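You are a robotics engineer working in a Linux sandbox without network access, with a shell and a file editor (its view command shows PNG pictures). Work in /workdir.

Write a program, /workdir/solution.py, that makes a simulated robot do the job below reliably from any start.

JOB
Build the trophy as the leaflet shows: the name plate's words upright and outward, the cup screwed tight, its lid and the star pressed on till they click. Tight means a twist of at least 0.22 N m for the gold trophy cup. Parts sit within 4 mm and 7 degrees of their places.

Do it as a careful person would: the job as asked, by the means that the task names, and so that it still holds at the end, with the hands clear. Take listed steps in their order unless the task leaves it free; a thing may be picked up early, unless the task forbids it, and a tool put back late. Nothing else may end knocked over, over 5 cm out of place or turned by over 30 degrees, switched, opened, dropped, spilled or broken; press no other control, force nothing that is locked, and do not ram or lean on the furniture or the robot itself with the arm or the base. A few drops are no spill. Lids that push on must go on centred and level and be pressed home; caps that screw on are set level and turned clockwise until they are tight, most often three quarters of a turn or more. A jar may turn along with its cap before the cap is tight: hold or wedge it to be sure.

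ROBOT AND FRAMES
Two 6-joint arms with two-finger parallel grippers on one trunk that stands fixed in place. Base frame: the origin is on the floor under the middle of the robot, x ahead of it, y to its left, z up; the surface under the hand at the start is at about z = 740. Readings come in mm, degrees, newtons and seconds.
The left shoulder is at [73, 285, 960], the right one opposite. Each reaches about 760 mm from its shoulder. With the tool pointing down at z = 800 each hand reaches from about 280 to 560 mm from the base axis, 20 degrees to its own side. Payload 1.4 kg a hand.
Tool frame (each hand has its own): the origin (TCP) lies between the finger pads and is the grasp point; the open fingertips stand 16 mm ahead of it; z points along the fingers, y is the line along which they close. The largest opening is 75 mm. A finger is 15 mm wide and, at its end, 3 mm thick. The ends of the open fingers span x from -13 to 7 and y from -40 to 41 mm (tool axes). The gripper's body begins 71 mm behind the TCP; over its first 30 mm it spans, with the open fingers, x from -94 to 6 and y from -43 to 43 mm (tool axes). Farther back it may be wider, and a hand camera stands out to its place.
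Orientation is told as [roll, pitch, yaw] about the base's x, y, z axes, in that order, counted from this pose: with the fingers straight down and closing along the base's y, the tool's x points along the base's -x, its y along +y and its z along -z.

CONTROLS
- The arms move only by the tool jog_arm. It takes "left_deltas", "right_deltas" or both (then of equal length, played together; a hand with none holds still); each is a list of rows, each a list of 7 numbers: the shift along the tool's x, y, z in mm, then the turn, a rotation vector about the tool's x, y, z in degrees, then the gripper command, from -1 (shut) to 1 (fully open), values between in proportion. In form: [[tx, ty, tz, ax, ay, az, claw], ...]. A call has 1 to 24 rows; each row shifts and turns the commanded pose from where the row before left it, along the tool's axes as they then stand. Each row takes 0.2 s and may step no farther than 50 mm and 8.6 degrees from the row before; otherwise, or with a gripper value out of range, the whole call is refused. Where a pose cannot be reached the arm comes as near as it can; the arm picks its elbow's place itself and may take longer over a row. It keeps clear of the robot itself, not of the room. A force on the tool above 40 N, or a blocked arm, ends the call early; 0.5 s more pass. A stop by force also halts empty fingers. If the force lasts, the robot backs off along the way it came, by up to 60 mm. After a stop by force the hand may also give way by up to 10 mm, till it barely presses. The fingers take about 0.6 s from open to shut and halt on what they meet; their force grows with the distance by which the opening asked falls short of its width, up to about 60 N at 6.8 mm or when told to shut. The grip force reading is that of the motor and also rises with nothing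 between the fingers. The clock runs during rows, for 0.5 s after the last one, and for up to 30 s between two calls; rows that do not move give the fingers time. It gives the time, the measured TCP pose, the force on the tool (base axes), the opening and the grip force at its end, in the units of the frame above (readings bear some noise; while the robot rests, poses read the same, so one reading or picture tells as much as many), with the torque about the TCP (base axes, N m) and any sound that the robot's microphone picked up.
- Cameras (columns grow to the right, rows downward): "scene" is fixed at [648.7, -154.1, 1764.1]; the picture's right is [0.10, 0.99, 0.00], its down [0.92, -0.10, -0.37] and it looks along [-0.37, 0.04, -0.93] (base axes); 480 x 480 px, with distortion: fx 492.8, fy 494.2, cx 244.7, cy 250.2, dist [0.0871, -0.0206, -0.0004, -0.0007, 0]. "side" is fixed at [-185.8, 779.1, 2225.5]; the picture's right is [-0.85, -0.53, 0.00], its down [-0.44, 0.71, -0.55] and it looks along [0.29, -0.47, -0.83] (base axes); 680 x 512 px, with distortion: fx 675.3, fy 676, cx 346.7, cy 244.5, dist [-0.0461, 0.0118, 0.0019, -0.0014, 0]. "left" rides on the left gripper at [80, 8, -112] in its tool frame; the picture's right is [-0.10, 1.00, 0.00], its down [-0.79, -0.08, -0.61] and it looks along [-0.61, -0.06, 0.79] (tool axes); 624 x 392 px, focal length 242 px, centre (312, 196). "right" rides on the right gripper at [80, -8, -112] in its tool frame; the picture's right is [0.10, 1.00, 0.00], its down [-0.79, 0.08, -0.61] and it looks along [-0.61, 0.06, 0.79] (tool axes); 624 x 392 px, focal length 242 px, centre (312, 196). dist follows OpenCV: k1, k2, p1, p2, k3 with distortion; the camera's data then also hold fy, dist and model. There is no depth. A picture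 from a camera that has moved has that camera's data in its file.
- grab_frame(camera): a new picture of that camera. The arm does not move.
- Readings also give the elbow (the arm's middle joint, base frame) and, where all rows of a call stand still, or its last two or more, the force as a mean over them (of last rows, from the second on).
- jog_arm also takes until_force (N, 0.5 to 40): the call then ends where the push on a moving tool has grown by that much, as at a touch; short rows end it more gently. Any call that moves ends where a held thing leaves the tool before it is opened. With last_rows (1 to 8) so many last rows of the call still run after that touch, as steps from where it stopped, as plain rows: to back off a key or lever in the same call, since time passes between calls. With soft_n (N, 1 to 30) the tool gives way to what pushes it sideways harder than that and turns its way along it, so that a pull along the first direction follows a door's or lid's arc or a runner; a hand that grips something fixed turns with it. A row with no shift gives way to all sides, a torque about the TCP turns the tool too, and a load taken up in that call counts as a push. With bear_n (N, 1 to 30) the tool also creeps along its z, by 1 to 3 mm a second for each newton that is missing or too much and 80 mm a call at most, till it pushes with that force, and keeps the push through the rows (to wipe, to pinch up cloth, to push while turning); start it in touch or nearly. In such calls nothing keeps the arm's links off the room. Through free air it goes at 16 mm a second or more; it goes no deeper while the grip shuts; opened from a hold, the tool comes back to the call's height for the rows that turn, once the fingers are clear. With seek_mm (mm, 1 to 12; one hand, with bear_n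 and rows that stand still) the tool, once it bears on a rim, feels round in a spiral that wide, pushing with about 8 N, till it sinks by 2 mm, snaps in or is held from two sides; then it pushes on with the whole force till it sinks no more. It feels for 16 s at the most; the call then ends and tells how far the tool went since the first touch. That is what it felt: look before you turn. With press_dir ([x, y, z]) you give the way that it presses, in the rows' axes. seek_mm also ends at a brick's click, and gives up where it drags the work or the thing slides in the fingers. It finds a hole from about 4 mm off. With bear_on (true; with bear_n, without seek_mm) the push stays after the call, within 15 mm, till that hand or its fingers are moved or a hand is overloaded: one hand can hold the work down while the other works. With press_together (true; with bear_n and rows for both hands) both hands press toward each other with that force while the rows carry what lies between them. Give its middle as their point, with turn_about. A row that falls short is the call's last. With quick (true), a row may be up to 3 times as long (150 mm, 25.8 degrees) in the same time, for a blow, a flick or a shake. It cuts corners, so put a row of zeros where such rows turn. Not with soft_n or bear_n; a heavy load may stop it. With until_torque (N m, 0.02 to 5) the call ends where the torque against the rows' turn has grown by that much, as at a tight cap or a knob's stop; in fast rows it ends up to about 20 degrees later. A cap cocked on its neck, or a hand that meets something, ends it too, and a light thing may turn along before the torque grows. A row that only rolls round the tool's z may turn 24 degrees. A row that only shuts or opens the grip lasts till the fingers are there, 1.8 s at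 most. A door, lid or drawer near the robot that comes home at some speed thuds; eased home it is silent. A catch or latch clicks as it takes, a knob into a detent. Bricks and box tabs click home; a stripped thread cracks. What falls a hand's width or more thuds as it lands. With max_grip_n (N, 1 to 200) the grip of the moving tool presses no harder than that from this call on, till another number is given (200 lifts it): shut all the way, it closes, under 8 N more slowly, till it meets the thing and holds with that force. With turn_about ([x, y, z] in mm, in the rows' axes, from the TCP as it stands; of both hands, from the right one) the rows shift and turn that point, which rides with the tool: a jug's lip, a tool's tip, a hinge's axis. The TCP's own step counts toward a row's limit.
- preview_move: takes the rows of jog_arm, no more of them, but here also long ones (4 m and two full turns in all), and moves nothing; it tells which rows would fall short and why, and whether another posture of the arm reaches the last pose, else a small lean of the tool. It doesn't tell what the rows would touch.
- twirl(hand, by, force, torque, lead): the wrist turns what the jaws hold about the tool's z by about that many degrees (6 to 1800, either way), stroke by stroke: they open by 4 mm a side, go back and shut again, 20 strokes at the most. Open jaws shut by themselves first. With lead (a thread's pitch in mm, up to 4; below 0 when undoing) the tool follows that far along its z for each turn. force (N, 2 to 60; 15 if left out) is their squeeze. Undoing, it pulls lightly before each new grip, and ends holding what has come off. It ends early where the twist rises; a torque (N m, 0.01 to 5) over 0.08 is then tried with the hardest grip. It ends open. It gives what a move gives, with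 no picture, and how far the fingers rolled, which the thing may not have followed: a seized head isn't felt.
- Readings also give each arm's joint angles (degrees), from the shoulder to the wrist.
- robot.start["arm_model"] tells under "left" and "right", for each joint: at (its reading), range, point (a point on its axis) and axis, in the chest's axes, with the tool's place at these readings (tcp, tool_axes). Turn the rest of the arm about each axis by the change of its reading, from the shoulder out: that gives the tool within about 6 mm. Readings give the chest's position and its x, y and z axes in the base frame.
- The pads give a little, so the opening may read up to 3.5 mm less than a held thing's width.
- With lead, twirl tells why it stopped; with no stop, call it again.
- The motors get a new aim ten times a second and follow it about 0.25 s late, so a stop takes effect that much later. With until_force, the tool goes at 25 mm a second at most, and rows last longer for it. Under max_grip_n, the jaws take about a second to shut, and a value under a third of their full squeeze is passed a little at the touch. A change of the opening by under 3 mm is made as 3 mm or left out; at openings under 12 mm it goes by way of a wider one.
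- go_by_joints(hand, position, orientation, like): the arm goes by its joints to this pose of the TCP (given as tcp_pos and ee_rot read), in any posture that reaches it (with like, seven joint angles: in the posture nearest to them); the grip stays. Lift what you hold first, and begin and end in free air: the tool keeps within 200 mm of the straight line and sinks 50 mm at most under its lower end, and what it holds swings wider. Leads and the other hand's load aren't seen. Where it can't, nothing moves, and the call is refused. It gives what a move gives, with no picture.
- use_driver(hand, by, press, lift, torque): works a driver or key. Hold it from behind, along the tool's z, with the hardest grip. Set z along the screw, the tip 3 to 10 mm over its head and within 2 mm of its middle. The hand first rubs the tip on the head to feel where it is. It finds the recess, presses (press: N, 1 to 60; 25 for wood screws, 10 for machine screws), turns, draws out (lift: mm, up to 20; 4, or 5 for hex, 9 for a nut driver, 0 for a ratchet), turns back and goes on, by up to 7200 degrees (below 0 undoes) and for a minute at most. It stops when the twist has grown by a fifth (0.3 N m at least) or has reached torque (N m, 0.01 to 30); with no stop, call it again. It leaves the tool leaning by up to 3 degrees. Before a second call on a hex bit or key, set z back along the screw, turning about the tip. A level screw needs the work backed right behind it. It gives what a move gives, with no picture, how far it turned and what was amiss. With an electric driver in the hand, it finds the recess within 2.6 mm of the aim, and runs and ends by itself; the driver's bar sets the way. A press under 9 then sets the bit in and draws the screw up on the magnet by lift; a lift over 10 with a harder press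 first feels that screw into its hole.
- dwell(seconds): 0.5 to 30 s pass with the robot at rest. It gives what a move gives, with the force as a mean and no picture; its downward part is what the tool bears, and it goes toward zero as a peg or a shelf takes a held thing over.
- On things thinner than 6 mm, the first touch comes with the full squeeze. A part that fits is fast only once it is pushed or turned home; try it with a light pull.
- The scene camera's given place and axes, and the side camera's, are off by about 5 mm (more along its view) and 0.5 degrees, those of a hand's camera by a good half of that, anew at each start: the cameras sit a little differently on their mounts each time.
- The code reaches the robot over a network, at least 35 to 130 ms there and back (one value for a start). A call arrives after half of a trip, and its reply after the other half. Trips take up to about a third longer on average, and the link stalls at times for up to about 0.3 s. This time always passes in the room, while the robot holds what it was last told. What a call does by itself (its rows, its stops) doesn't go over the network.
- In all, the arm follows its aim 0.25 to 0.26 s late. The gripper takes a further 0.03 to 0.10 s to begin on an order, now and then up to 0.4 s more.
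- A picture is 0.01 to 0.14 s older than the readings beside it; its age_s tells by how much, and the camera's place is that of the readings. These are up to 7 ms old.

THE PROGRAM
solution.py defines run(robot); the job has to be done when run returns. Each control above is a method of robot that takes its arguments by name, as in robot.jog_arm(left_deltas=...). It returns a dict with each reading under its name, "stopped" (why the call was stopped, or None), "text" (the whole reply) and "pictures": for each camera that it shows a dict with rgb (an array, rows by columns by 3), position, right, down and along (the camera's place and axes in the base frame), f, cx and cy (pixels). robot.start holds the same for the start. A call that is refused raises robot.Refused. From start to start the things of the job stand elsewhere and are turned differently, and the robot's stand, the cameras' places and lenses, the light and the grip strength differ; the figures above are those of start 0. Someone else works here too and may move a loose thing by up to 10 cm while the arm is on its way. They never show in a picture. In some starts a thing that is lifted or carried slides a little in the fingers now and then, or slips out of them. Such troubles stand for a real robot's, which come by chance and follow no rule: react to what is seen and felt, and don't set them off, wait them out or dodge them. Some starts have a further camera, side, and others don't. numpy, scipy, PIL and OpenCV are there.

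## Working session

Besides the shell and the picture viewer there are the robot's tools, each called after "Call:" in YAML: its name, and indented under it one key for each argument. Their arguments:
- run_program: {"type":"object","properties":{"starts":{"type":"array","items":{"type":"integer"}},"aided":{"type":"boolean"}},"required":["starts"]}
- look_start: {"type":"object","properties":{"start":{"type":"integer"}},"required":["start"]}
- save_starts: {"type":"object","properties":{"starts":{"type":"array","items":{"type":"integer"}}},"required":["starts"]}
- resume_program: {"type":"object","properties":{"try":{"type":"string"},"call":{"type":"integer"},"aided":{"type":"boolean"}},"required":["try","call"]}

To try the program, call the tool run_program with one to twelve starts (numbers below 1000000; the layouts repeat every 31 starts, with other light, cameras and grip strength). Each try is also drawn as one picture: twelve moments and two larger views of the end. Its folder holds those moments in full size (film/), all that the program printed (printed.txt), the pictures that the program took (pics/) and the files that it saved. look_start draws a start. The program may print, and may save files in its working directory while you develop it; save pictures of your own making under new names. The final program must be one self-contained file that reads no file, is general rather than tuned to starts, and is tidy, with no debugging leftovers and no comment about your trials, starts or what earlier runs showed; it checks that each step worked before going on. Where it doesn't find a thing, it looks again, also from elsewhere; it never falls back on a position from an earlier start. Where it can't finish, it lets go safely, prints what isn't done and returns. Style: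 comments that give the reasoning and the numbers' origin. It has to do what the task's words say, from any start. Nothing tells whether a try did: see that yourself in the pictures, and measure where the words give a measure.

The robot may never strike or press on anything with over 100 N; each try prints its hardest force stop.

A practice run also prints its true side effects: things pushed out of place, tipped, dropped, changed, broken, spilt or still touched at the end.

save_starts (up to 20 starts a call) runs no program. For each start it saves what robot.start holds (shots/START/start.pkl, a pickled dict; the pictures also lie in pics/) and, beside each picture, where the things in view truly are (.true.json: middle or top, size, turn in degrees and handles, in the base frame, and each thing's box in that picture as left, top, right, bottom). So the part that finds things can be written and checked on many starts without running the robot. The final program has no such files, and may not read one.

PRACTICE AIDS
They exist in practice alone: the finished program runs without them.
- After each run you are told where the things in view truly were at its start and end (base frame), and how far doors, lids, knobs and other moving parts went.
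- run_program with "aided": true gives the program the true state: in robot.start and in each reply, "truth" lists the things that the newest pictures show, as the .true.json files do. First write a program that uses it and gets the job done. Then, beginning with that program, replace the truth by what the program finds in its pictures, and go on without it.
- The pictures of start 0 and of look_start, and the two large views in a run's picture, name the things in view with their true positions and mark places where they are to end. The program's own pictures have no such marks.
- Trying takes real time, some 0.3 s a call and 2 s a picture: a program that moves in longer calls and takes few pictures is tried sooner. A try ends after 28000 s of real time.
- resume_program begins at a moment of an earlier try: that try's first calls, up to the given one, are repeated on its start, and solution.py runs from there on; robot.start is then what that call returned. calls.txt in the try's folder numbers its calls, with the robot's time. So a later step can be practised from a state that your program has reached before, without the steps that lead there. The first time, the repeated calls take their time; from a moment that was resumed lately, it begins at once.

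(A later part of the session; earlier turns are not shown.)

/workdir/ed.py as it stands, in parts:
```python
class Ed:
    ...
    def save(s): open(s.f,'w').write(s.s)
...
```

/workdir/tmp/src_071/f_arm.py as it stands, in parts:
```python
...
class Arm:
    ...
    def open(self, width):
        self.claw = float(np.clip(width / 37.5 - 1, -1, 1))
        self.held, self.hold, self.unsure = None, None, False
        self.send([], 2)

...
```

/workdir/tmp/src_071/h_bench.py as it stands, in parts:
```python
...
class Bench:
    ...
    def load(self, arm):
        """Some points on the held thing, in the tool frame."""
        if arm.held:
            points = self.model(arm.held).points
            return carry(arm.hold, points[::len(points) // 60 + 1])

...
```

View /workdir/runs/072_start1027/film.png

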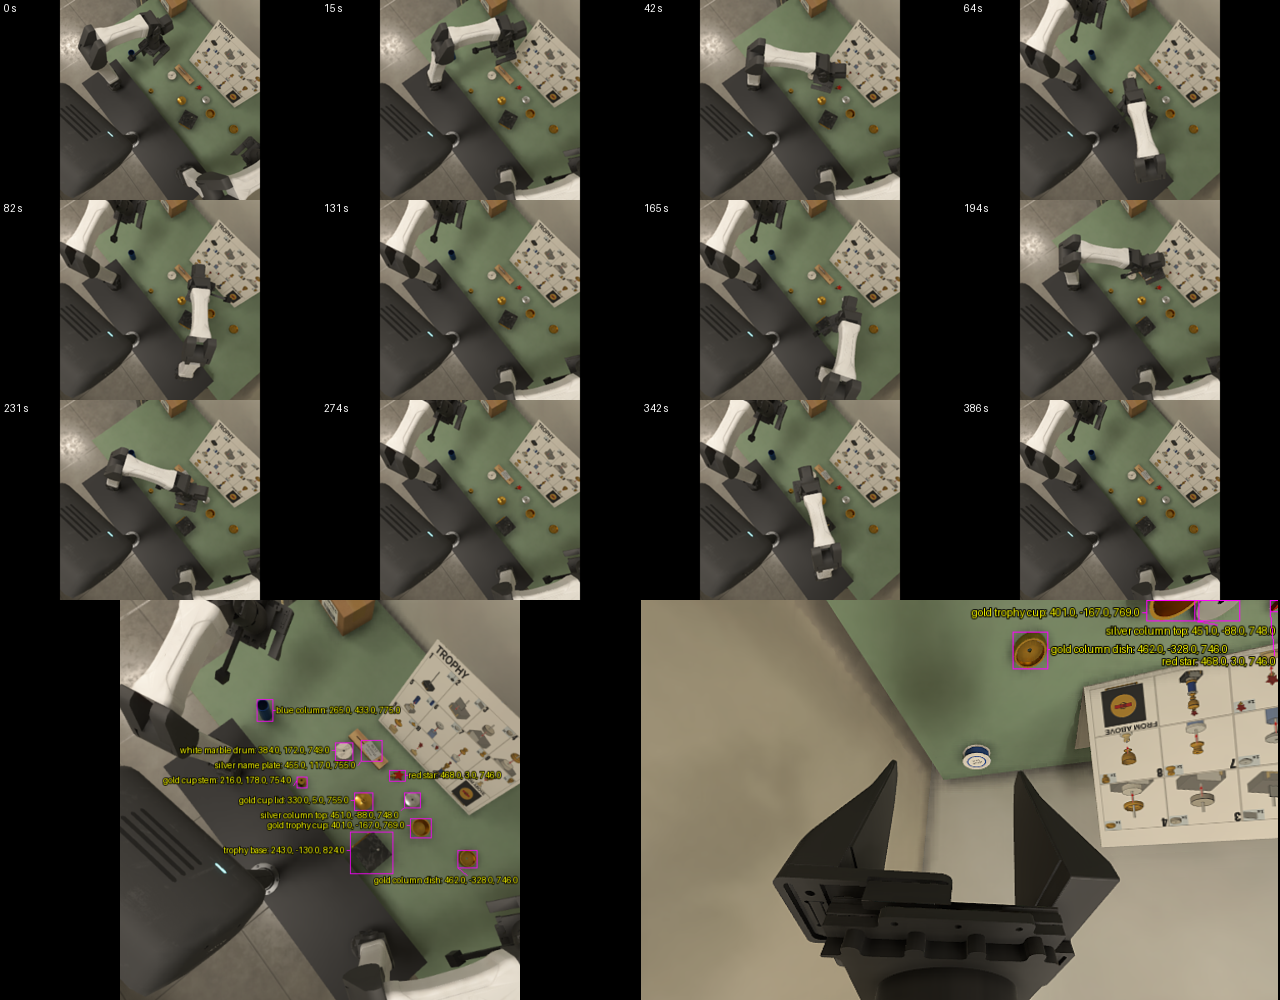

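```bash
cd /workdir && cat src/i_hands.py
```

```text
# ---------------------------------------------------------------------------------------------
# Fetching things and setting them down.
# ---------------------------------------------------------------------------------------------

ANY_WAY = np.arange(0, 360, 15)


class Grip:
    """How the pads meet a part.

    height: on the z axis of a frame in the part. ahead: of the TCP. width: of the part there.
    squeeze: in N. floor: the fingertips' least height. spins, leans: the tool's turns about
    that axis and from it. price: counts against this grip in planning.
    """

    def __init__(self, height, ahead, width, squeeze, floor,
                 spins=ANY_WAY, leans=np.arange(0, 360, 5), frame=np.eye(4), price=0):
        self.width, self.squeeze, self.floor, self.frame, self.price = width, squeeze, floor, frame, price
        self.pads, self.opening = carry(frame, height * Z), min(width + 24, 75)
        pad = shift(0.45 * ahead - 4, 0, ahead)         # on the finger's slanting middle line
        tools = frame @ shift(height * Z) @ turn(Z, spins)[:, None] @ turn(Y, -np.array(leans)) @ DOWN @ inverse(pad)
        self.tools = tools.reshape(-1, 4, 4)

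    def tools_for(self, pose):
        """The tool's poses on a part at that pose, with the fingers pointing down and clear of the table."""
        tools, frame = pose @ self.tools, pose @ self.frame
        # The jaws close level, but round a part that lies on its side they may turn by 30 degrees.
        standing = frame[2, 2] > 0.9
        tools = tools[(abs(tools[..., 2, 1]) < (0.06 if abs(frame[2, 2]) > 0.9 else 0.51)) & (tools[..., 2, 2] < -0.45)]
        lowest = fingertip_height(tools) - abs(tools[..., 2, 1]) * self.opening / 2
        floor = frame[2, 3] + self.floor if standing else TABLE - 1.5
        return shift(np.maximum(floor - lowest, 0)[:, None] * Z) @ tools


def by_foot(height, ahead, width):
    """A grip on a toppled part, from its side or from below, that leaves its head free for the other hand."""
    return Grip(height, ahead, width, 40, 0, np.r_[-30:31:15, 150:211:15], np.arange(65, 296, 10))


def across_star(x, y, spin, width):
    """A grip on the lying star, at that place from its middle."""
    return Grip(5, 9, width, 25, -1.5, [spin, spin + 180], frame=inverse(STAR_LYING) @ shift(x, y, 0))


# Heights and widths are the models'. A part's first grip is for putting it in, its second for holding it out.
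# The base is carried by what is still bare of its rod, and at last by the cup.
# The plate is best held by its ends, where the camera sees its face, and else by its faces; the leans
# keep the hand off the rod. The star is held out by its lower points, and has four more grips for moving it.
GRIPS = {'base': [*(Grip(125, 0, 6, 60, floor) for floor in (62, 134, 163)),
                  Grip(214, 2, 55.2, 60, 180, leans=[-15, 0, 15])],
         'plate': [Grip(33, 9, 62, 50, 27, [90], np.arange(40, 65, 5)),
                   Grip(33, 14, 62, 50, 0, [90, 270], np.r_[75:106:5, 255:286:5]),
                   Grip(33, 9, 2, 50, 27, [0, 180], np.r_[-50:-10:5, 60], price=10)],
         'drum': [Grip(9, 9, 55.7, 40, 1), by_foot(7, 9, 55.7)],
         'dish': [Grip(4, 10, 53.6, 40, -1.5), by_foot(4, 9, 53.6)],
         'column': [Grip(60, 0, 39.1, 30, 20), by_foot(12, 4, 39.1)],
         'top': [Grip(10, 9, 47.7, 40, 1), by_foot(9, 9, 47.7)],
         'stem': [Grip(26, 4, 24, 60, 6), by_foot(2, 5, 32)],
         'cup': [Grip(54, 2, 55.2, 40, 20), by_foot(34, 4, 53)],
         'lid': [Grip(26, 8, 15.8, 40, 19), by_foot(7.4, 8, 56)],
         'star': [Grip(35.9, 5, 36.1, 60, 0, [90], [22]), across_star(0, 16, 90, 22.3), across_star(0, -5.8, 90, 36.1),
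                  across_star(0, 5.6, 0, 49), across_star(3.5, 4.9, 54, 36.1), across_star(-3.5, 4.9, -54, 36.1)]}
FINGERTIP = np.array([[x, 0, FINGER[-1][0], 1] for x in FINGER[-1][1:3]])
BASE_WEIGHT = 8.0                               # N, weighed by the arm

# A way to move a thing: the arm, its grip, the tool's pose in the thing's frame, and where to.
Plan = namedtuple('Plan', 'cost arm grip tool target')


def lack(value, wanted, unit):
    """The price of a value that falls short of the wanted one. A price of 1 is a slight drawback, 10 a grave one."""
    return (np.maximum(wanted - value, 0) / unit) ** 2


def leaning(tools):
    """The angles by which tools lean from pointing straight down."""
    return np.degrees(np.arccos(np.clip(-tools[..., 2, 2], -1, 1)))


def fingertip_height(tools):
    return (tools[..., 2, :] @ FINGERTIP.T).min(-1)


def backed(tools, top):
    """The tool poses drawn back along their own axes, till the fingertips are 22 mm over that height."""
    length = np.clip((top + 22 - fingertip_height(tools)) / np.maximum(-tools[..., 2, 2], 0.1), 35, 110)
    return tools @ shift(-length[..., None] * Z)


def all_ways(spots, rest=np.eye(4)):
    """Poses on these spots, in every heading."""
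    return (shift(spots)[:, None] @ turn(Z, ANY_WAY) @ rest).reshape(-1, 4, 4)


def crowding(arm, tools, opening, other_tool, other_opening):
    """How awkwardly near to the other hand each of these tool poses brings an arm's hand."""
    own, theirs = (S[S[:, 3] > 0] for S in (hand_spheres(arm.side, opening), hand_spheres(-arm.side, other_opening)))
    centres = carry(other_tool, theirs[:, :3])
    gap = np.array([(cdist(carry(tool, own[:, :3]), centres) - own[:, 3:] - theirs[:, 3]).min() for tool in tools])
    return np.where(gap > 25, lack(gap, 70, 15), np.inf)


class Handler(Bench):
    def strain(self, arm, stages, opening, skip):
        """How awkward it is to lead the tool through these stages (each an array of poses); inf if it can't."""
        q = arm.rig.joints(np.array(stages))
        spare = leeway(q).min(0)
        cost = np.full(len(spare), np.inf)
        q, spare, able = q[:, spare > 1.5], spare[spare > 1.5], spare > 1.5
        if able.any():
            gap = self.room.clearance(arm, q, opening, skip=(*skip, 'other arm'), floor=False).min(0)
            # Best are 14 degrees to each joint's limit, a straight wrist, and 15 mm to everything.
            cost[able] = lack(spare, 14, 5) + ((q[0, :, 4] - 90) / 30) ** 2 + (q[0, :, 5] / 80) ** 2
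            cost[able] += np.where(gap > 1, lack(gap, 15, 7), np.inf)
            # The robot's shelf shouldn't come between the camera and what the fingers hold.
            eye, aim = (place(np.array(stages)[:, able] @ T) for T in (arm.rig.mount, shift(25 * Z)))
            share = np.clip((eye - SHELF)[..., 2] / np.maximum(eye - aim, 1)[..., 2], 0, 1)
            cost[able] += lack((eye[..., 0] + share * (aim - eye)[..., 0]).min(0), SHELF[0] + 20, 8)
        return cost

    @staticmethod
    def company(name):
        """The obstacles that a hand has to come near in taking a thing."""
        return {'base': ('base', 'rod'), 'plate': ('plate', 'stand')}.get(name, (name,))

    def grasps(self, name, arms, grips):
        """For each arm and grip: the tool's poses in the thing's frame, and how awkward each is to take."""
        for arm, grip in itertools.product(arms, grips):
            if arm.held == name and arm.grip is grip:
                yield arm, grip, inverse(arm.hold)[None], np.zeros(1)
            elif name in self.poses and not arm.held and len(tools := grip.tools_for(self.poses[name])):
                stages = [tools, backed(tools, self.top(name)), shift(20 * Z) @ tools]
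                taking = grip.price + self.strain(arm, stages, grip.opening, self.company(name))
                yield arm, grip, inverse(self.poses[name]) @ tools[taking < np.inf], taking[taking < np.inf]

    def plan(self, name, targets, prices=0.0, rises=(0, 30), skip=(), lean=60, grasps=None):
        """The easiest way to take a thing and bring it to one of the target poses, each with its price.

        rises: the heights over a target through which it has to pass. lean: the most that the tool
        may lean from the vertical there. Returns None if there is no way.
        """
        best = Plan(np.inf, *[None] * 4)
        grips = [GRIPS[name][len(set(self.built) & {'column', 'stem', 'cup'})]] if name == 'base' else GRIPS[name]
        for arm, grip, tools, taking in self.grasps(name, self.arms, grips) if grasps is None else grasps:
            leans = np.degrees(np.arccos(np.clip(-targets[:, 2, :3] @ tools[:, :3, 2].T, -1, 1)))
            # A first sieve: the wrist can't be farther from the shoulder than the arm is long.
            spans = cdist(place(inverse(targets) @ shift(shoulder(arm.side))), place(tools @ shift(-44, 0, -240)))
            least = np.reshape(prices, (-1, 1)) + taking + (leans / 25) ** 2
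            least = np.where((leans <= lean + 1) & (spans < 545), least, np.inf)
            order = np.argsort(least, axis=None)
            for first in range(0, min(len(order), 40000), 500):
                m, n = np.unravel_index(order[first:first + 500], least.shape)
                if least[m[0], n[0]] >= best.cost:
                    break
                ends = targets[m] @ tools[n]
                stages = [shift(rise * Z) @ ends for rise in rises] + [shift(rises[0] * Z) @ ends @ shift(-50 * Z)]
                cost = least[m, n] + self.strain(arm, stages, grip.opening, (*self.company(name), *skip))
                k = cost.argmin()
                if cost[k] < best.cost:
                    best = Plan(cost[k], arm, grip, tools[n[k]], targets[m[k]])
        return best if best.arm else None

    def close_on(self, arm, name, grip, pose, goal):
        """Shuts the jaws on a thing at that pose, with the tool at the goal."""
        if norm(place(arm.pose) - place(goal)) > 2.5:
            arm.nudge(goal, free=False)
        width = arm.shut(grip.squeeze)
        print('    shut', name, width, place(arm.pose) - place(goal), rotvec(arm.pose @ inverse(goal)))  #DBG
        # The pads give by up to 3.5 mm.
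        if not max(grip.width - 4.5, 0.5) < width < grip.width + 2.5:
            self.let_go(arm, carry(pose, self.model(name).points)[:, 2].max())
            raise Trouble(f'the fingers did not close on the {name} as they should')
        hold = inverse(arm.pose) @ pose
        arm.held, arm.grip = name, grip
        arm.hold = arm.first_hold = shift(-carry(hold, grip.pads)[1] * Y) @ hold

    def fetch(self, name, plan):
        """Looks at the thing from close by, takes it, and lifts it clear."""
        arm = plan.arm
        self.park(arm.other)
        if arm.held == name:
            return
        arm.open(plan.grip.opening)
        self.travel(arm, backed(self.poses[name] @ plan.tool, self.top(name)))
        pose = self.locate(arm, name)
        goal = pose @ plan.tool
        arm.settle(backed(goal, self.top(name)), tries=1)
        # The last mm go straight down: fingertips that meet the table stay where they meet it.
        near = shift(8 * Z) @ goal @ shift(-5 * Z)
        arm.line(near)
        arm.settle(near, tries=2)
        arm.line(near, shift(5 * Z) @ goal, goal, pace=3, free=False)
        if name == 'plate' and self.lies(name):
            arm.press(7)                        # or the fingertips would ride up over its 2 mm
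        self.close_on(arm, name, plan.grip, pose, goal)
        self.note(name, None)
        self.lost_at = place(pose)
        arm.push = BASE_WEIGHT * Z * (name == 'base')
        arm.line(shift(20 * Z) @ arm.pose, pace=6)
        self.observe(arm)

    def withdraw(self, arm, goal):
        """Moves the tool straight toward a pose, as far as the arm reaches and keeps off the robot itself."""
        poses = np.array([between(arm.pose, goal, part) for part in np.linspace(0, 1, 11)])
        q = arm.rig.joints(poses)
        centres, radii = self.room.body(arm, np.nan_to_num(q), arm.opening)
        gap = (self.room.own_gap(arm, np.nan_to_num(q), centres) - radii)[:, :-8].min(1)
        reached = np.cumprod((leeway(q) > min(leeway(arm.q) - 0.5, 1)) & (gap > min(gap[0] - 1, 3))).sum()
        if reached > 1:
            arm.line(poses[reached - 1])

    def let_go(self, arm, top):
        """Opens the fingers and draws them back till they are over that height."""
        arm.open(arm.opening + 20)
        self.withdraw(arm, backed(arm.pose, top))
        if fingertip_height(arm.pose) < top + 10:
            self.withdraw(arm, shift((top + 20 - fingertip_height(arm.pose)) * Z) @ arm.pose)

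    def set_down(self, arm, target):
        name, goal = arm.held, target @ inverse(arm.hold)
        self.travel(arm, shift(25 * Z) @ goal)
        self.observe(arm)
        # If the thing has shifted in the fingers, the table will turn it back; only its height matters.
        planned, lowest = (carry(pose, self.model(name).points)[:, 2].min() for pose in (target, goal @ arm.hold))
        goal = shift((planned - lowest) * Z) @ goal
        arm.settle(shift(8 * Z) @ goal, tries=1)
        arm.line(shift(-2 * Z) @ goal, pace=3, free=False)
        if arm.push.any():
            arm.press(0)
        if name == 'star':
            middle = carry(target, MODELS[name].middle)
            target = shift(*middle[:2], TABLE) @ turn(Z, heading(target[:3, 2]) + 90) @ STAR_LYING
        self.note(name, target)
        self.let_go(arm, self.top(name))
        self.locate(arm, name)

    def free_spots(self, name, radius):
        """Places on the table with room for a thing of that radius, and the room to spare at each."""
        spots = np.dstack([self.room.centres, np.full(Room.CELLS, TABLE)])[::2, ::2].reshape(-1, 3)
        skip = (name, 'rod') if name == 'base' else (name,)
        # A hand needs no room at the table's edge, so a mm to spare counts threefold there.
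        spare = np.minimum(self.room.gap(spots, skip) - radius, 3 * (self.room.lookup(self.room.table, spots) - radius))
        return spots[spare > 15], spare[spare > 15]

    def put_away(self, arm):
        """Sets the held thing down on the nearest free spot, the way it was picked up."""
        name, arm.hold = arm.held, arm.first_hold
        spots, spare = self.free_spots(name, 66 if name == 'base' else 32)
        prices = norm((spots - place(arm.pose))[:, :2], axis=1) / 50 + lack(spare, 60, 20)
        self.lay(name, spots, prices)

    def relay(self, name, arms):
        """Moves a part to where these arms have it at hand: 400 mm out, mid-way in the reach of an upright tool."""
        spots, spare = self.free_spots(name, 32)
        radii = np.array([norm((spots - shoulder(arm.side))[:, :2], axis=1) for arm in arms])
        spare = np.minimum(spare, spots[:, 0] - SHELF[0] - 32)
        self.lay(name, spots, (((radii - 400) / 50) ** 2).mean(0) + lack(spare, 80, 20))

    def lay(self, name, spots, prices):
        """Moves a thing to the best of these spots."""
        rests, grip = [resting(name)], next((arm.grip for arm in self.arms if arm.held == name), None)
        if grip is GRIPS['star'][0]:
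            # Held along its axis, the star is stood on its peg at a slant, from which it sinks flat.
            rests = [shift(0, STAR_MIDDLE, 3) @ turn(X, 52) @ turn(Z, 180)]
        elif name == 'plate' and grip in GRIPS[name][::2]:
            rests = [np.eye(4)]
        elif name in TILTS and (grip is GRIPS[name][1] or self.lies(name)):
            rests = toppled(name)
        targets = np.concatenate([all_ways(spots, rest) for rest in rests])
        self.move(name, targets, np.tile(np.repeat(prices, len(ANY_WAY)), len(rests)))

    def move(self, name, targets, prices=0.0):
        plan = self.plan(name, targets, prices)
        if plan is None:
            raise Trouble(f'there is no way to move the {name}')
        print('  move', name, plan.arm.name, round(plan.cost, 1), place(plan.target), heading(plan.target[:3, 0]), angle(plan.tool[:3, 2], -Z))  #DBG
        self.fetch(name, plan)
        self.set_down(plan.arm, plan.target)

    def meetings(self, name, taker, takes):
        """Yields plans for the other hand to hold a part out, each with one of the taker's poses on the part."""
        giver = taker.other
        spots = np.mgrid[280:521:60, -120:121:80, 900:1061:80].reshape(3, -1).T
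        wrists = (turn(X, np.arange(-60, 61, 20))[:, None] @ turn(Z, np.arange(-90, 91, 30))).reshape(-1, 4, 4)
        tools = np.array([facing(taker.side, spot, np.arange(10, 91, 20)) for spot in spots])
        tools = (tools[..., None, :, :] @ wrists).reshape(-1, 4, 4)
        prices = self.strain(taker, [tools, tools @ shift(-70 * Z)], 60, ()) + (leaning(tools) / 25) ** 2
        tools, prices = tools[prices < 30], prices[prices < 30]
        # A part is passed low and well inside the table's edge: what falls may bounce about as far as it dropped.
        margins = self.room.lookup(self.room.table, place(tools))
        prices += np.minimum(lack(margins, tools[:, 2, 3] - TABLE - 30, 40), 16)
        grasps = self.grasps(name, [giver], [giver.grip if giver.held else GRIPS[name][1]])
        for take, (_, grip, own, taking) in itertools.product(takes, grasps):
            # The star's points leave so little to hold that it has to be taken in an easy, well measured posture.
            if len(own) and (name != 'star' or taking.min() < 4):
                grasp = giver, grip, own, taking + crowding(giver, own, grip.width, take, GRIPS[name][0].opening)
                if plan := self.plan(name, tools @ inverse(take), prices, (0,), lean=120, grasps=[grasp]):
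                    yield plan, take

    def hand_over(self, name, takers, flip=np.eye(4)):
        """Gets a part into one of these hands in the grip for putting it in, and returns that hand.

        A lying part can only be picked up from its side, but has to be put in along its axis. So the
        other hand picks it up and holds it out. flip: takes the part as if it were turned by that.
        """
        grip = GRIPS[name][0]
        takes = flip @ grip.tools[leaning(grip.tools) < 56]
        if name in ROUND:
            takes = takes[(leaning(takes) < 1) & (abs(takes[:, 0, 1]) > 0.999)]     # across the jaws that hold it
        for _ in range(3):
            options = [option for taker in takers for option in self.meetings(name, taker, takes)]
            if options:
                break
            self.relay(name, [taker.other for taker in takers])
        else:
            raise Trouble(f'the {name} cannot be held out')
        plan, take = min(options, key=lambda option: option[0].cost)
        giver, taker = plan.arm, plan.arm.other
        print('  pass', round(plan.cost, 1), place(plan.target), giver.rig.joints(plan.target @ plan.tool), taker.rig.joints(plan.target @ take))  #DBG
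        self.fetch(name, plan)
        mark('fetched')  #DBG
        self.travel(giver, plan.target @ inverse(giver.hold))
        self.observe(giver)
        taker.open(grip.opening)
        pose = giver.pose @ giver.hold
        self.lost_at = place(pose)
        self.travel(taker, pose @ take @ shift(-70 * Z))
        mark('met')  #DBG
        for back in (35, 12):
            pose = self.sight_held_out(taker, pose)
            taker.settle(pose @ take @ shift(-back * Z), tries=2)
        taker.line(pose @ take, pace=4)
        self.close_on(taker, name, grip, pose @ flip, pose @ take)
        giver.open(giver.opening + 12)
        self.withdraw(giver, giver.pose @ shift(-60 * Z))
        self.park(giver)
        giver.open(75)
        self.observe(taker)
        return taker

    def regrip_plate(self):
        """Passes the plate from hand to hand till it is held by its upper corners, its words toward the camera."""
        words = 0
        for _ in range(5):
            # Each pass changes the edge that is held and, unless the words are merely upside down, the face.
            flip = about(MODELS['plate'].middle, turn(Y if words else X, 180))
            takers = [arm.other for arm in self.arms if arm.held] or self.arms
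            words = self.read_plate(self.hand_over('plate', takers, flip))
            if words > 0:
                return
        raise Trouble('the words on the plate cannot be made out')

    @staticmethod
    def sight_held_out(taker, guess):
        """The pose of the part in the other hand, from a picture of the taker's camera."""
        view, giver = taker.look(), taker.other
        hand = fingers(giver.opening, 1).moved(guess @ inverse(giver.hold))
        fit = view.fit(MODELS[giver.held], guess, (4, 4, 4, 2, 2, 2), 14, hand)
        print('    held out', round(fit.support, 2), place(inverse(guess) @ fit.pose), rotvec(inverse(guess) @ fit.pose))  #DBG
        if fit.support < 0.45:
            giver.unsure = True
            raise Trouble(f'the {giver.held} is not seen in the other hand')
        return fit.pose

    def retreat(self, arm):
        """Takes a hand up out of harm's way, with what it still holds."""
        arm.resync()
        if arm.held and abs(arm.opening - arm.width) > min(0.5 * arm.width, 5):
            self.lost_at = place(arm.pose)
            arm.open(75)
        if arm.held == 'base':
            arm.push = BASE_WEIGHT * Z
            return self.put_away(arm)
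        if not arm.held and arm.claw < 1:
            self.let_go(arm, TABLE)
        lowest = carry(arm.pose, self.load(arm))[:, 2].min() if arm.held else fingertip_height(arm.pose)
        at_trophy = 'base' in self.poses and norm((place(arm.pose) - place(self.poses['base']))[:2]) < 60
        over = self.top('base') if at_trophy else TABLE + ROD_TIP
        if lowest < over + 20:
            self.withdraw(arm, shift((over + 25 - lowest) * Z) @ arm.pose)
        if not arm.held:
            arm.open(75)

    def recover(self, part, again):
        """Finds out afresh where everything is. After a repeated mishap, the part is also found or taken anew."""
        for arm in self.arms:
            self.retreat(arm)
        if again and part in self.poses and part != 'plate':
            self.lost_at = place(self.poses.pop(part))
        self.take_stock()
        doubtful = [arm for arm in self.arms if arm.held and (arm.unsure or again)]
        for arm in self.arms:
            arm.unsure = False
        for arm in doubtful:
            if arm.held == 'plate':
                self.regrip_plate()
            else:
                self.put_away(arm)
```

```bash
cd /workdir && python - <<'EOF'
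from PIL import Image
import json,numpy as np,glob
d='runs/072_start1027/pics/'
fs=['102_left','112_left','127_right','129_right','131_right','135_left','137_left','139_left']
W=Image.new('RGB',(4*400,2*400))
for i,f in enumerate(fs):
    j=json.load(open(d+f+'.json')); im=Image.open(d+f+'.png')
    P=np.array([455,130,755.])-np.array(j['position'])
    u=j['cx']+j['f']*P@j['right']/(P@j['along']); v=j['cy']+j['f']*P@j['down']/(P@j['along'])
    W.paste(im.crop((int(u-60),int(v-60),int(u+60),int(v+60))).resize((400,400),Image.LANCZOS),(i%4*400,i//4*400))
W.save('tmp/o.png')
EOF
cat src/h_bench.py
```

```text
# ---------------------------------------------------------------------------------------------
# The bench: what is known of the things on it, and how to look at them.
# ---------------------------------------------------------------------------------------------

# Each part's pose in the finished trophy, from the leaflet and the parts' heights.
SEATS = {'plate': shift(0, -46.6, 5), 'drum': shift(0, 0, 30), 'dish': shift(0, 0, 48), 'column': shift(0, 0, 52),
         'top': shift(0, 0, 116), 'stem': shift(0, 0, 132), 'cup': shift(0, 0, 160), 'lid': shift(0, 0, 212),
         'star': shift(0, 0, 234)}

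# Viewpoints for measuring an arm: bearing from the line to the parts, radius, height, tilt, swing, roll.
# They stay above the rod (z = 909) and bring every joint into play.
SURVEY = [(0, 250, 1000, 0, 0, 0), (22, 360, 965, 5, 0, -10), (28, 300, 970, 0, 0, -60), (15, 340, 980, 15, -30, -25),
          (0, 420, 965, 22, 0, 0), (-15, 340, 980, 15, 30, 25), (-25, 330, 970, 0, 0, 60), (-20, 370, 965, 5, 0, 10),
          (-8, 400, 965, 12, -15, 80), (8, 400, 965, 12, 15, -80), (0, 330, 1060, 20, 0, 0)]
# Viewpoints for finding things again: a few first, then more.
OVERVIEWS = [[(0, 300, 980, 5, 0, 0), (20, 380, 965, 15, 0, 0), (-20, 380, 965, 15, 0, 0)],
             [(45, 280, 980, 0, 0, 0), (25, 300, 970, 0, 0, -70), (0, 200, 1000, -10, 0, 0), (-25, 300, 970, 0, 0, 70),
              (-45, 280, 980, 0, 0, 0), (0, 460, 965, 30, 0, 0)]]


class Bench:
    def __init__(self, robot):
        self.link = Link(robot)
        self.arms = [Arm(self.link, 'left'), Arm(self.link, 'right')]
        self.arms[0].other, self.arms[1].other = self.arms[::-1]
        self.room = Room()
        self.lost_at = 400 * X                  # where a thing last left the fingers unbidden
        self.poses, self.built = {}, {}         # poses of the loose things, and of the parts on the base in its frame
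        self.clicked = set()                    # the parts that were heard to click home

    def model(self, name):
        if name == 'base':
            return sum((MODELS[part].moved(seat) for part, seat in self.built.items()), MODELS['base'])
        return MODELS[name]

    def top(self, name):
        return carry(self.poses[name], self.model(name).points)[:, 2].max()

    def lies(self, name):
        return name in self.poses and self.poses[name][2, 2] < 0.9

    def note(self, name, pose):
        """Records where a thing now stands (None: nowhere), for finding it and for keeping clear of it."""
        posts = self.room.posts
        for key in (name, 'rod') if name == 'base' else (name,):
            self.poses.pop(key, None)
            posts.pop(key, None)
        if pose is None:
            return
        self.poses[name] = pose
        if name == 'base':
            stack = max([0] + [seat[2, 3] + MODELS[part].points[:, 2].max() for part, seat in self.built.items()])
            posts[name] = [(*carry(pose, [x, y, 0])[:2], 34, TABLE + 41) for x in (-22, 22) for y in (-25, 22)]
            posts['rod'] = [(*pose[:2, 3], 10, TABLE + ROD_TIP), (*pose[:2, 3], 29, TABLE + stack)]
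        elif name in ('stand', 'plate') and not self.lies(name):
            length, radius = (58, 24) if name == 'stand' else (24, 10)
            posts[name] = [(*carry(pose, MODELS[name].middle + x * X)[:2], radius, self.top(name))
                           for x in np.linspace(-length, length, 5)]
        else:
            middle = carry(pose, MODELS[name].middle)[:2]
            radius = norm(carry(pose, MODELS[name].points)[:, :2] - middle, axis=1).max()
            posts[name] = [(*middle, radius, self.top(name))]

    def load(self, arm):
        """Some points on the held thing, in the tool frame."""
        if arm.held:
            points = self.model(arm.held).points
            return carry(arm.hold, points[::len(points) // 60 + 1])

    def travel(self, arm, goal):
        q = arm.rig.joints(goal)
        if leeway(q) < 0:
            raise Trouble(f'the {arm.name} arm cannot reach that far')
        arm.swing(self.room.route(arm, q, self.load(arm)), 22 if arm.held else 36)

    def park(self, arm):
        """Takes an arm high and to its own side, out of the other's way."""
        home = facing(arm.side, polar(arm.side, 22 * arm.side, 270, 1070), 25)
        if norm(place(arm.pose) - place(home)) > 25:
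            self.travel(arm, home)

    def visit(self, arm, goal):
        """Goes to a viewpoint and yields its picture, unless there is no way."""
        try:
            self.travel(arm, goal)
        except Trouble as trouble:
            print(f'A viewpoint is left out: {trouble}.')
        else:
            yield self.observe(arm)

    def tour(self, arm, target, viewpoints):
        """Pictures of the table round the target from the viewpoints, raised where they aren't free."""
        for bearing, radius, z, tilt, swing, roll in viewpoints:
            for higher in range(0, 150, 25):
                point = polar(arm.side, heading(target - shoulder(arm.side)) + bearing, radius - higher / 2, z + higher)
                goal = facing(arm.side, point, tilt + higher / 10) @ turn(X, -swing) @ turn(Z, -roll)
                q = arm.rig.joints(goal)
                if leeway(q) > 2 and self.room.clearance(arm, q, arm.opening, self.load(arm)) > 20:
                    yield from self.visit(arm, goal)
                    break

    def circle_round(self, arm, point):
        """Pictures of a point from up to four sides, past what stands over it."""
        eyes = np.vstack([circle(radius, z, 24) for radius in (140, 190) for z in (260, 310)])
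        wrists = (turn(Y, -np.array([0, 15, 30]))[:, None] @ DOWN @ turn(Z, np.arange(-90, 91, 30))).reshape(-1, 4, 4)
        toward = heading(point - shoulder(arm.side))
        tools = shift(point) @ turn(Z, toward) @ shift(eyes)[:, None] @ wrists @ shift(-place(arm.rig.mount))
        x, y, z = np.moveaxis(place(inverse(tools @ arm.rig.mount) @ shift(point)), -1, 0)
        q = arm.rig.joints(tools)
        # The fingers cover the lower half of the picture.
        able = (abs(x / z) < 0.8) & (abs(y / z + 0.28) < 0.2) & (leeway(q) > 3)
        able &= self.room.clearance(arm, q, arm.opening, self.load(arm)) > 25
        for bearing in (90, 180, 270, 0):
            off = abs(wrap(heading(eyes.T) - bearing))[:, None]
            cost = np.where(able & (off < 45), off / 30 + abs(q[..., 5]) / 60 + abs(x / z) + z / 100, np.inf)
            if cost.min() < np.inf:
                yield from self.visit(arm, tools[np.unravel_index(cost.argmin(), cost.shape)])

    def survey(self):
        """Finds the kit, and measures both arms against it."""
        for arm in self.arms:
            arm.resync()
            arm.open(75)
        # Until the things are known, nothing may sweep lower than the rod's tip.
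        self.room.posts['unknown'] = [(450, 0, 600, TABLE + ROD_TIP)]
        for arm in self.arms:
            self.park(arm)
        scene = View(self.link.robot.grab_frame(camera='scene')['pictures']['scene'])
        marks = scene.on_level(small_blobs(scene), TABLE + 12)
        marks = marks[(marks[:, 0] > 180) & (norm(marks[:, :2], axis=1) < 850)]
        if len(marks) < 3:
            raise Trouble('the parts are not in view')
        surveys = {}
        for arm in self.arms:
            views = surveys[arm.rig] = list(self.tour(arm, np.median(marks, 0), SURVEY))
            self.park(arm)
            arm.table_hue = np.median([view.table_hue for view in views], 0)
            arm.rig.measure_mount(views[::2])
            for view in views:
                arm.covered(view)
            align_roughly(arm.rig, views, marks)
        views = [view.posed(rig.camera(view.reading)) for rig in surveys for view in surveys[rig]]
        poses = identify({name: sum((sightings(view, name, MODELS[name]) for view in views), []) for name in KIT})
        calibrate(surveys, poses)
        del self.room.posts['unknown']
        self.enter(poses)
        self.room.chart([scene] + [view.posed(rig.camera(view.reading)) for rig in surveys for view in surveys[rig]])
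        if len(poses) < len(KIT):
            self.take_stock()

    def enter(self, poses):
        for name, pose in poses.items():
            if name == 'rack':
                self.note('plate', pose @ PLATE_IN_STAND)
            self.note('stand' if name == 'rack' else name, pose)

    def lookouts(self, doubtful):
        """Tours that may show the things in the list, which shrinks meanwhile: (arm, target, viewpoints)."""
        for viewpoints, rank in ((OVERVIEWS[0], 0), (OVERVIEWS[0], 1), (OVERVIEWS[1], 0), (OVERVIEWS[1], 1)):
            done = []
            for name in list(doubtful):
                target = place(self.poses[name]) if name in self.poses else self.lost_at
                arm = sorted(self.arms, key=lambda arm: norm(target - shoulder(arm.side)) + 400 * bool(arm.held))[rank]
                bearing = heading(target - shoulder(arm.side))
                covered = any(other is arm and abs(bearing - earlier) < 25 for other, earlier in done)
                if name in doubtful and not covered:
                    done.append((arm, bearing))
                    yield arm, target, viewpoints

    def take_stock(self):
        """Looks round, from more and more places, till every loose thing is accounted for."""
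        settled = [*self.built, *(arm.held for arm in self.arms)]
        doubtful = [name for name in ('base', *SEATS, 'stand') if name not in settled]
        seen, views = {}, []
        # A thing that has been moved may be anywhere within 100 mm of where it was.
        self.room.posts['unknown'] = [(x, y, radius + 100, top) for name in (*doubtful, 'rod')
                                      for x, y, radius, top in self.room.posts.get(name, ())]
        try:
            for arm, target, viewpoints in self.lookouts(doubtful):
                self.park(arm.other)
                for view in self.tour(arm, target, viewpoints):
                    views.append(view)
                    doubtful[:] = [name for name in doubtful if not self.confirm(view, name)]
                    if not doubtful:
                        return
                racked = {'stand', 'plate'} <= set(doubtful) and ('plate' in self.poses) == ('stand' in self.poses)
                racked &= not self.lies('plate')
                sought = [name for name in doubtful if not (racked and name in ('stand', 'plate'))] + ['rack'] * racked
                sure = {name: T for name, T in self.poses.items() if name not in doubtful}
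                known = sum((self.model(name).moved(T) for name, T in sure.items()), Model())
                for view in views:
                    view.paint(known, view.labels, colour=UNSEEN)
                for name, view in itertools.product(sought, views):
                    if (name, view) not in seen:
                        seen[name, view] = sightings(view, name, self.model(name), fallen=True)
                found = identify({name: sum((seen[name, view] for view in views), []) for name in sought},
                                 [carry(T, MODELS[name].middle)[:2] for name, T in sure.items()])
                print('    stock', doubtful, {n: place(T) for n, T in found.items()})  #DBG
                self.enter(found)
                found = [*found, *['stand', 'plate'] * ('rack' in found)]
                doubtful[:] = [name for name in doubtful if name not in found]
        finally:
            del self.room.posts['unknown']
        if set(doubtful) - {'stand'}:
            raise Trouble(f'not to be found: {", ".join(doubtful)}')

    def confirm(self, view, name):
        """Whether a picture shows a thing where it was noted or, if it is astray, on its seat in the trophy."""
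        if name in self.poses:
            return self.sight(view, name) is not None
        due = next(part for part in SEATS if part not in self.built)
        if name != due or 'base' not in self.poses or not self.seated(view, name, self.seat(name)):
            return False
        if name in ('lid', 'star') and name not in self.clicked:
            self.note(name, self.poses['base'] @ self.seat(name))
        else:
            self.build(name, self.seat(name))
        return True

    @staticmethod
    def seat(name):
        """Where a part comes to rest when it is put on; the cup then stands on its thread."""
        return shift(THREAD * (name == 'cup') * Z) @ SEATS[name]

    def build(self, name, seat):
        self.built[name] = seat
        self.note(name, None)
        self.note('base', self.poses['base'])

    def seated(self, view, name, seat):
        """Whether a picture shows the part on that seat, within the 4 mm that are allowed."""
        model, whole = MODELS[name], copy.copy(view)
        whole.cover = view.cover + model.moved(self.poses['base'] @ seat)
        base = self.sight(whole, 'base')
        base = self.poses['base'] if base is None else base
        trophy = self.model('base')
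        fit = view.fit(model, base @ seat, (0.7, 0.7, 4, 0.5, 0.5, 0.5), 6, trophy.moved(base))
        # Edges that the trophy has without the part prove nothing: the lid's rim looks like the cup's.
        anyway = view.pixels(carry(base, view.contour(trophy, base, view.cover)[:, :3]))
        weights = fit.weights * (cdist(fit.pixels, anyway).min(1, initial=99) > 3)
        support = weights @ fit.agreement / (weights.sum() + 8)
        print('    seated', name, round(fit.support, 2), round(support, 2), round(weights.sum()), round(merit(view, model, fit), 2), place(inverse(base @ seat) @ fit.pose))  #DBG
        height = place(inverse(base @ seat) @ fit.pose)[2]
        return support > 0.5 and merit(view, model, fit) > 0.2 and -3 < height < 5

    def observe(self, arm):
        """Takes a picture, and measures in it how the held thing sits in the fingers."""
        view = arm.look()
        if arm.held:
            fit = self.fit_held(arm, view.posed(arm.rig.mount))
            print('    hold', arm.held, round(fit.support, 2), place(fit.pose) - place(arm.hold), rotvec(fit.pose @ inverse(arm.hold)), arm.opening)  #DBG
            if fit.support > (0.25 if arm.held == 'base' else 0.4):
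                arm.hold = fit.pose
            else:
                arm.unsure = True
            held = self.model(arm.held).moved(view.pose @ inverse(arm.rig.mount) @ arm.hold)
            view.cover += held
            view.paint(held, view.labels, colour=UNSEEN)
        return view

    def fit_held(self, arm, view):
        """The jaws centre a thing, but it may slide down the pads and swivel between them."""
        model, pads = self.model(arm.held), arm.grip.pads
        turns = {'base': (0.2, 0.4, 0.2), 'plate': (0.2, 0.4, 0.2), 'star': (3, 2, 3)}.get(arm.held, (0.2, 2, 0.2))
        fit = view.fit(model, arm.hold, (2, 1.5, 1.5, *turns), 8, pivot=pads)
        if arm.held == 'base' or fit.support > 0.6:
            return fit
        # An outline looks much the same at another tilt, so a sudden swivel is only believed if all else fails.
        swivels = (0,) if fit.support > 0.45 and arm.held != 'star' else (0, 10, -10, 20, -20, 32, -32, 45, -45)
        down = -arm.pose[2, :3] * [1, 0, 1]
        spread = (2, 1.5, 1.5, turns[0], 5 if len(swivels) > 1 else turns[1], turns[2])
        guesses = [shift(slide * down) @ about(carry(arm.hold, pads), turn(Y, degrees)) @ arm.hold
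                   for slide in (0, 8, 16, 24) for degrees in swivels]
        other = max((view.fit(model, guess, spread, 8, pivot=pads) for guess in guesses),
                    key=lambda other: merit(view, model, other) - norm(rotvec(other.pose @ inverse(arm.hold))) / 1000)
        change = other.pose @ inverse(fit.pose)
        print('    other', round(fit.support, 2), round(other.support, 2), rotvec(change), carry(other.pose, pads) - carry(fit.pose, pads))  #DBG
        moved = abs(rotvec(change)[1]) > 6 or norm(carry(other.pose, pads) - carry(fit.pose, pads)) > 4
        return other if moved and other.support > fit.support + 0.05 else fit

    def read_plate(self, arm):
        """1 if the held plate shows its words upright, -1 if upside down, 0 if it shows its blank back."""
        view = self.observe(arm).posed(arm.rig.mount)
        z, x = np.mgrid[3:35.1:0.5, -26:26.1:0.5]
        pixels = view.pixels(carry(arm.hold, np.dstack([x, 0 * x - 1, z])))
        face = cv2.remap(view.rgb.mean(2) + 5, pixels.astype(np.float32), None, cv2.INTER_LINEAR)
        # Ink is what is darker than its surroundings. The words darken the face by 6 to 14 percent, and as
        # their capitals stand over the small letters, their centre lies about 3 mm above the plate's.
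        ink = np.maximum(0.94 - face / cv2.morphologyEx(face, cv2.MORPH_CLOSE, np.ones((15, 15))), 0)
        print('    words', ink.mean(), np.average(z - 19, weights=ink + 1e-9))  #DBG
        return np.sign((ink * (z - z.mean())).sum()) if ink.mean() > 0.03 else 0

    def sight(self, view, name):
        """The pose that a picture gives a thing near its noted place, or None if it isn't there."""
        model, guess, company = self.model(name), self.poses[name], (name,)
        if name == 'plate' and not self.lies(name):
            model, company = MODELS['rack'].moved(inverse(PLATE_IN_STAND)), ('plate', 'stand')
        others = sum((self.model(other).moved(T) for other, T in self.poses.items()
                      if other not in company and norm(place(T) - place(guess)) < 170), Model())
        spin = 0.02 if name in ROUND and abs(guess[2, 2]) > 0.99 else 8
        for reach in (12, 30):
            fit = view.fit(model, guess, (10, 10, 1.5, 0.15, 0.15, spin), reach, others)
            print('    sight', name, round(fit.support, 2), round(merit(view, model, fit), 2), place(fit.pose) - place(guess), rotvec(fit.pose @ inverse(guess)))  #DBG
            if merit(view, model, fit) > 0.5 and norm(place(fit.pose) - place(guess)) < 22:
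                turned = turn(Z, rotvec(fit.pose @ inverse(guess))[2]) @ guess
                self.note(name, at([*fit.pose[:2, 3], guess[2, 3]], turned))
                return fit.pose
        return None

    def read_heading(self, arm):
        """Finds afresh which way the trophy faces. Only its foot tells: the rest looks alike from all sides."""
        foot = MODELS['base'] + MODELS['plate'].moved(SEATS['plate'])
        stack = Model(*self.model('base').pieces[len(foot.pieces):])
        headings, evidence, base = np.arange(0, 360, 0.5), [], self.poses['base']
        self.park(arm.other)
        for view in self.circle_round(arm, place(base)):
            found = view.best_fit(stack, base, (10, 10, 1.5, 0.15, 0.15, 0.02), (10, 25))
            print('    stack', round(found.support, 2), place(found.pose) - place(base))  #DBG
            if found.support > 0.5:
                base = at([*found.pose[:2, 3], TABLE], base)
                fits = [view.fit(foot, found.pose @ turn(Z, a), (2, 2, 1.5, 0.15, 0.15, 8), 0, stack.moved(found.pose))
                        for a in range(0, 360, 10)]
                # By chance, marble and shadows bear out about 0.3 of the edges.
                votes = [max(fit.weights @ (fit.agreement - 0.3), 0) *
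                         np.exp(-(wrap(headings - heading(fit.pose[:3, 0])) / 4) ** 2) for fit in fits]
                evidence.append(np.max(votes, 0))
                print('    foot', [(round(float(headings[k])), round(evidence[-1][k])) for k in range(720) if evidence[-1][k] > max(1, evidence[-1][k - 1], evidence[-1][(k + 1) % 720])])  #DBG
        if not evidence:
            raise Trouble('the base is not where it was')
        self.note('base', shift(place(base)) @ turn(Z, headings[np.sum(evidence, 0).argmax()]))
        print('  heading', wrap(heading(self.poses['base'][:3, 0]))); tr(self, 'base')  #DBG

    def locate(self, arm, name):
        """A thing's pose, from a fresh picture."""
        view = self.observe(arm)
        if arm.unsure:
            raise Trouble(f'the {arm.held} is not in the fingers as it should be')
        pose = self.sight(view, name)
        if pose is None:
            raise Trouble(f'the {name} is not where it was')
        if name == 'base' and 'cup' in self.built:
            # A camera that is a degree askew sees foot and rim 4 mm out of line, and the rim is what counts.
            head = sum((MODELS[part].moved(self.built[part]) for part in ('cup', 'lid') if part in self.built), Model())
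            fit = view.best_fit(head, pose, (3, 3, 1, 0.15, 0.15, 0.02), (0, 9))
            print('    head', round(fit.support, 2), place(fit.pose) - place(pose))  #DBG
            pose = fit.pose if fit.support > 0.55 else pose
        return pose
```

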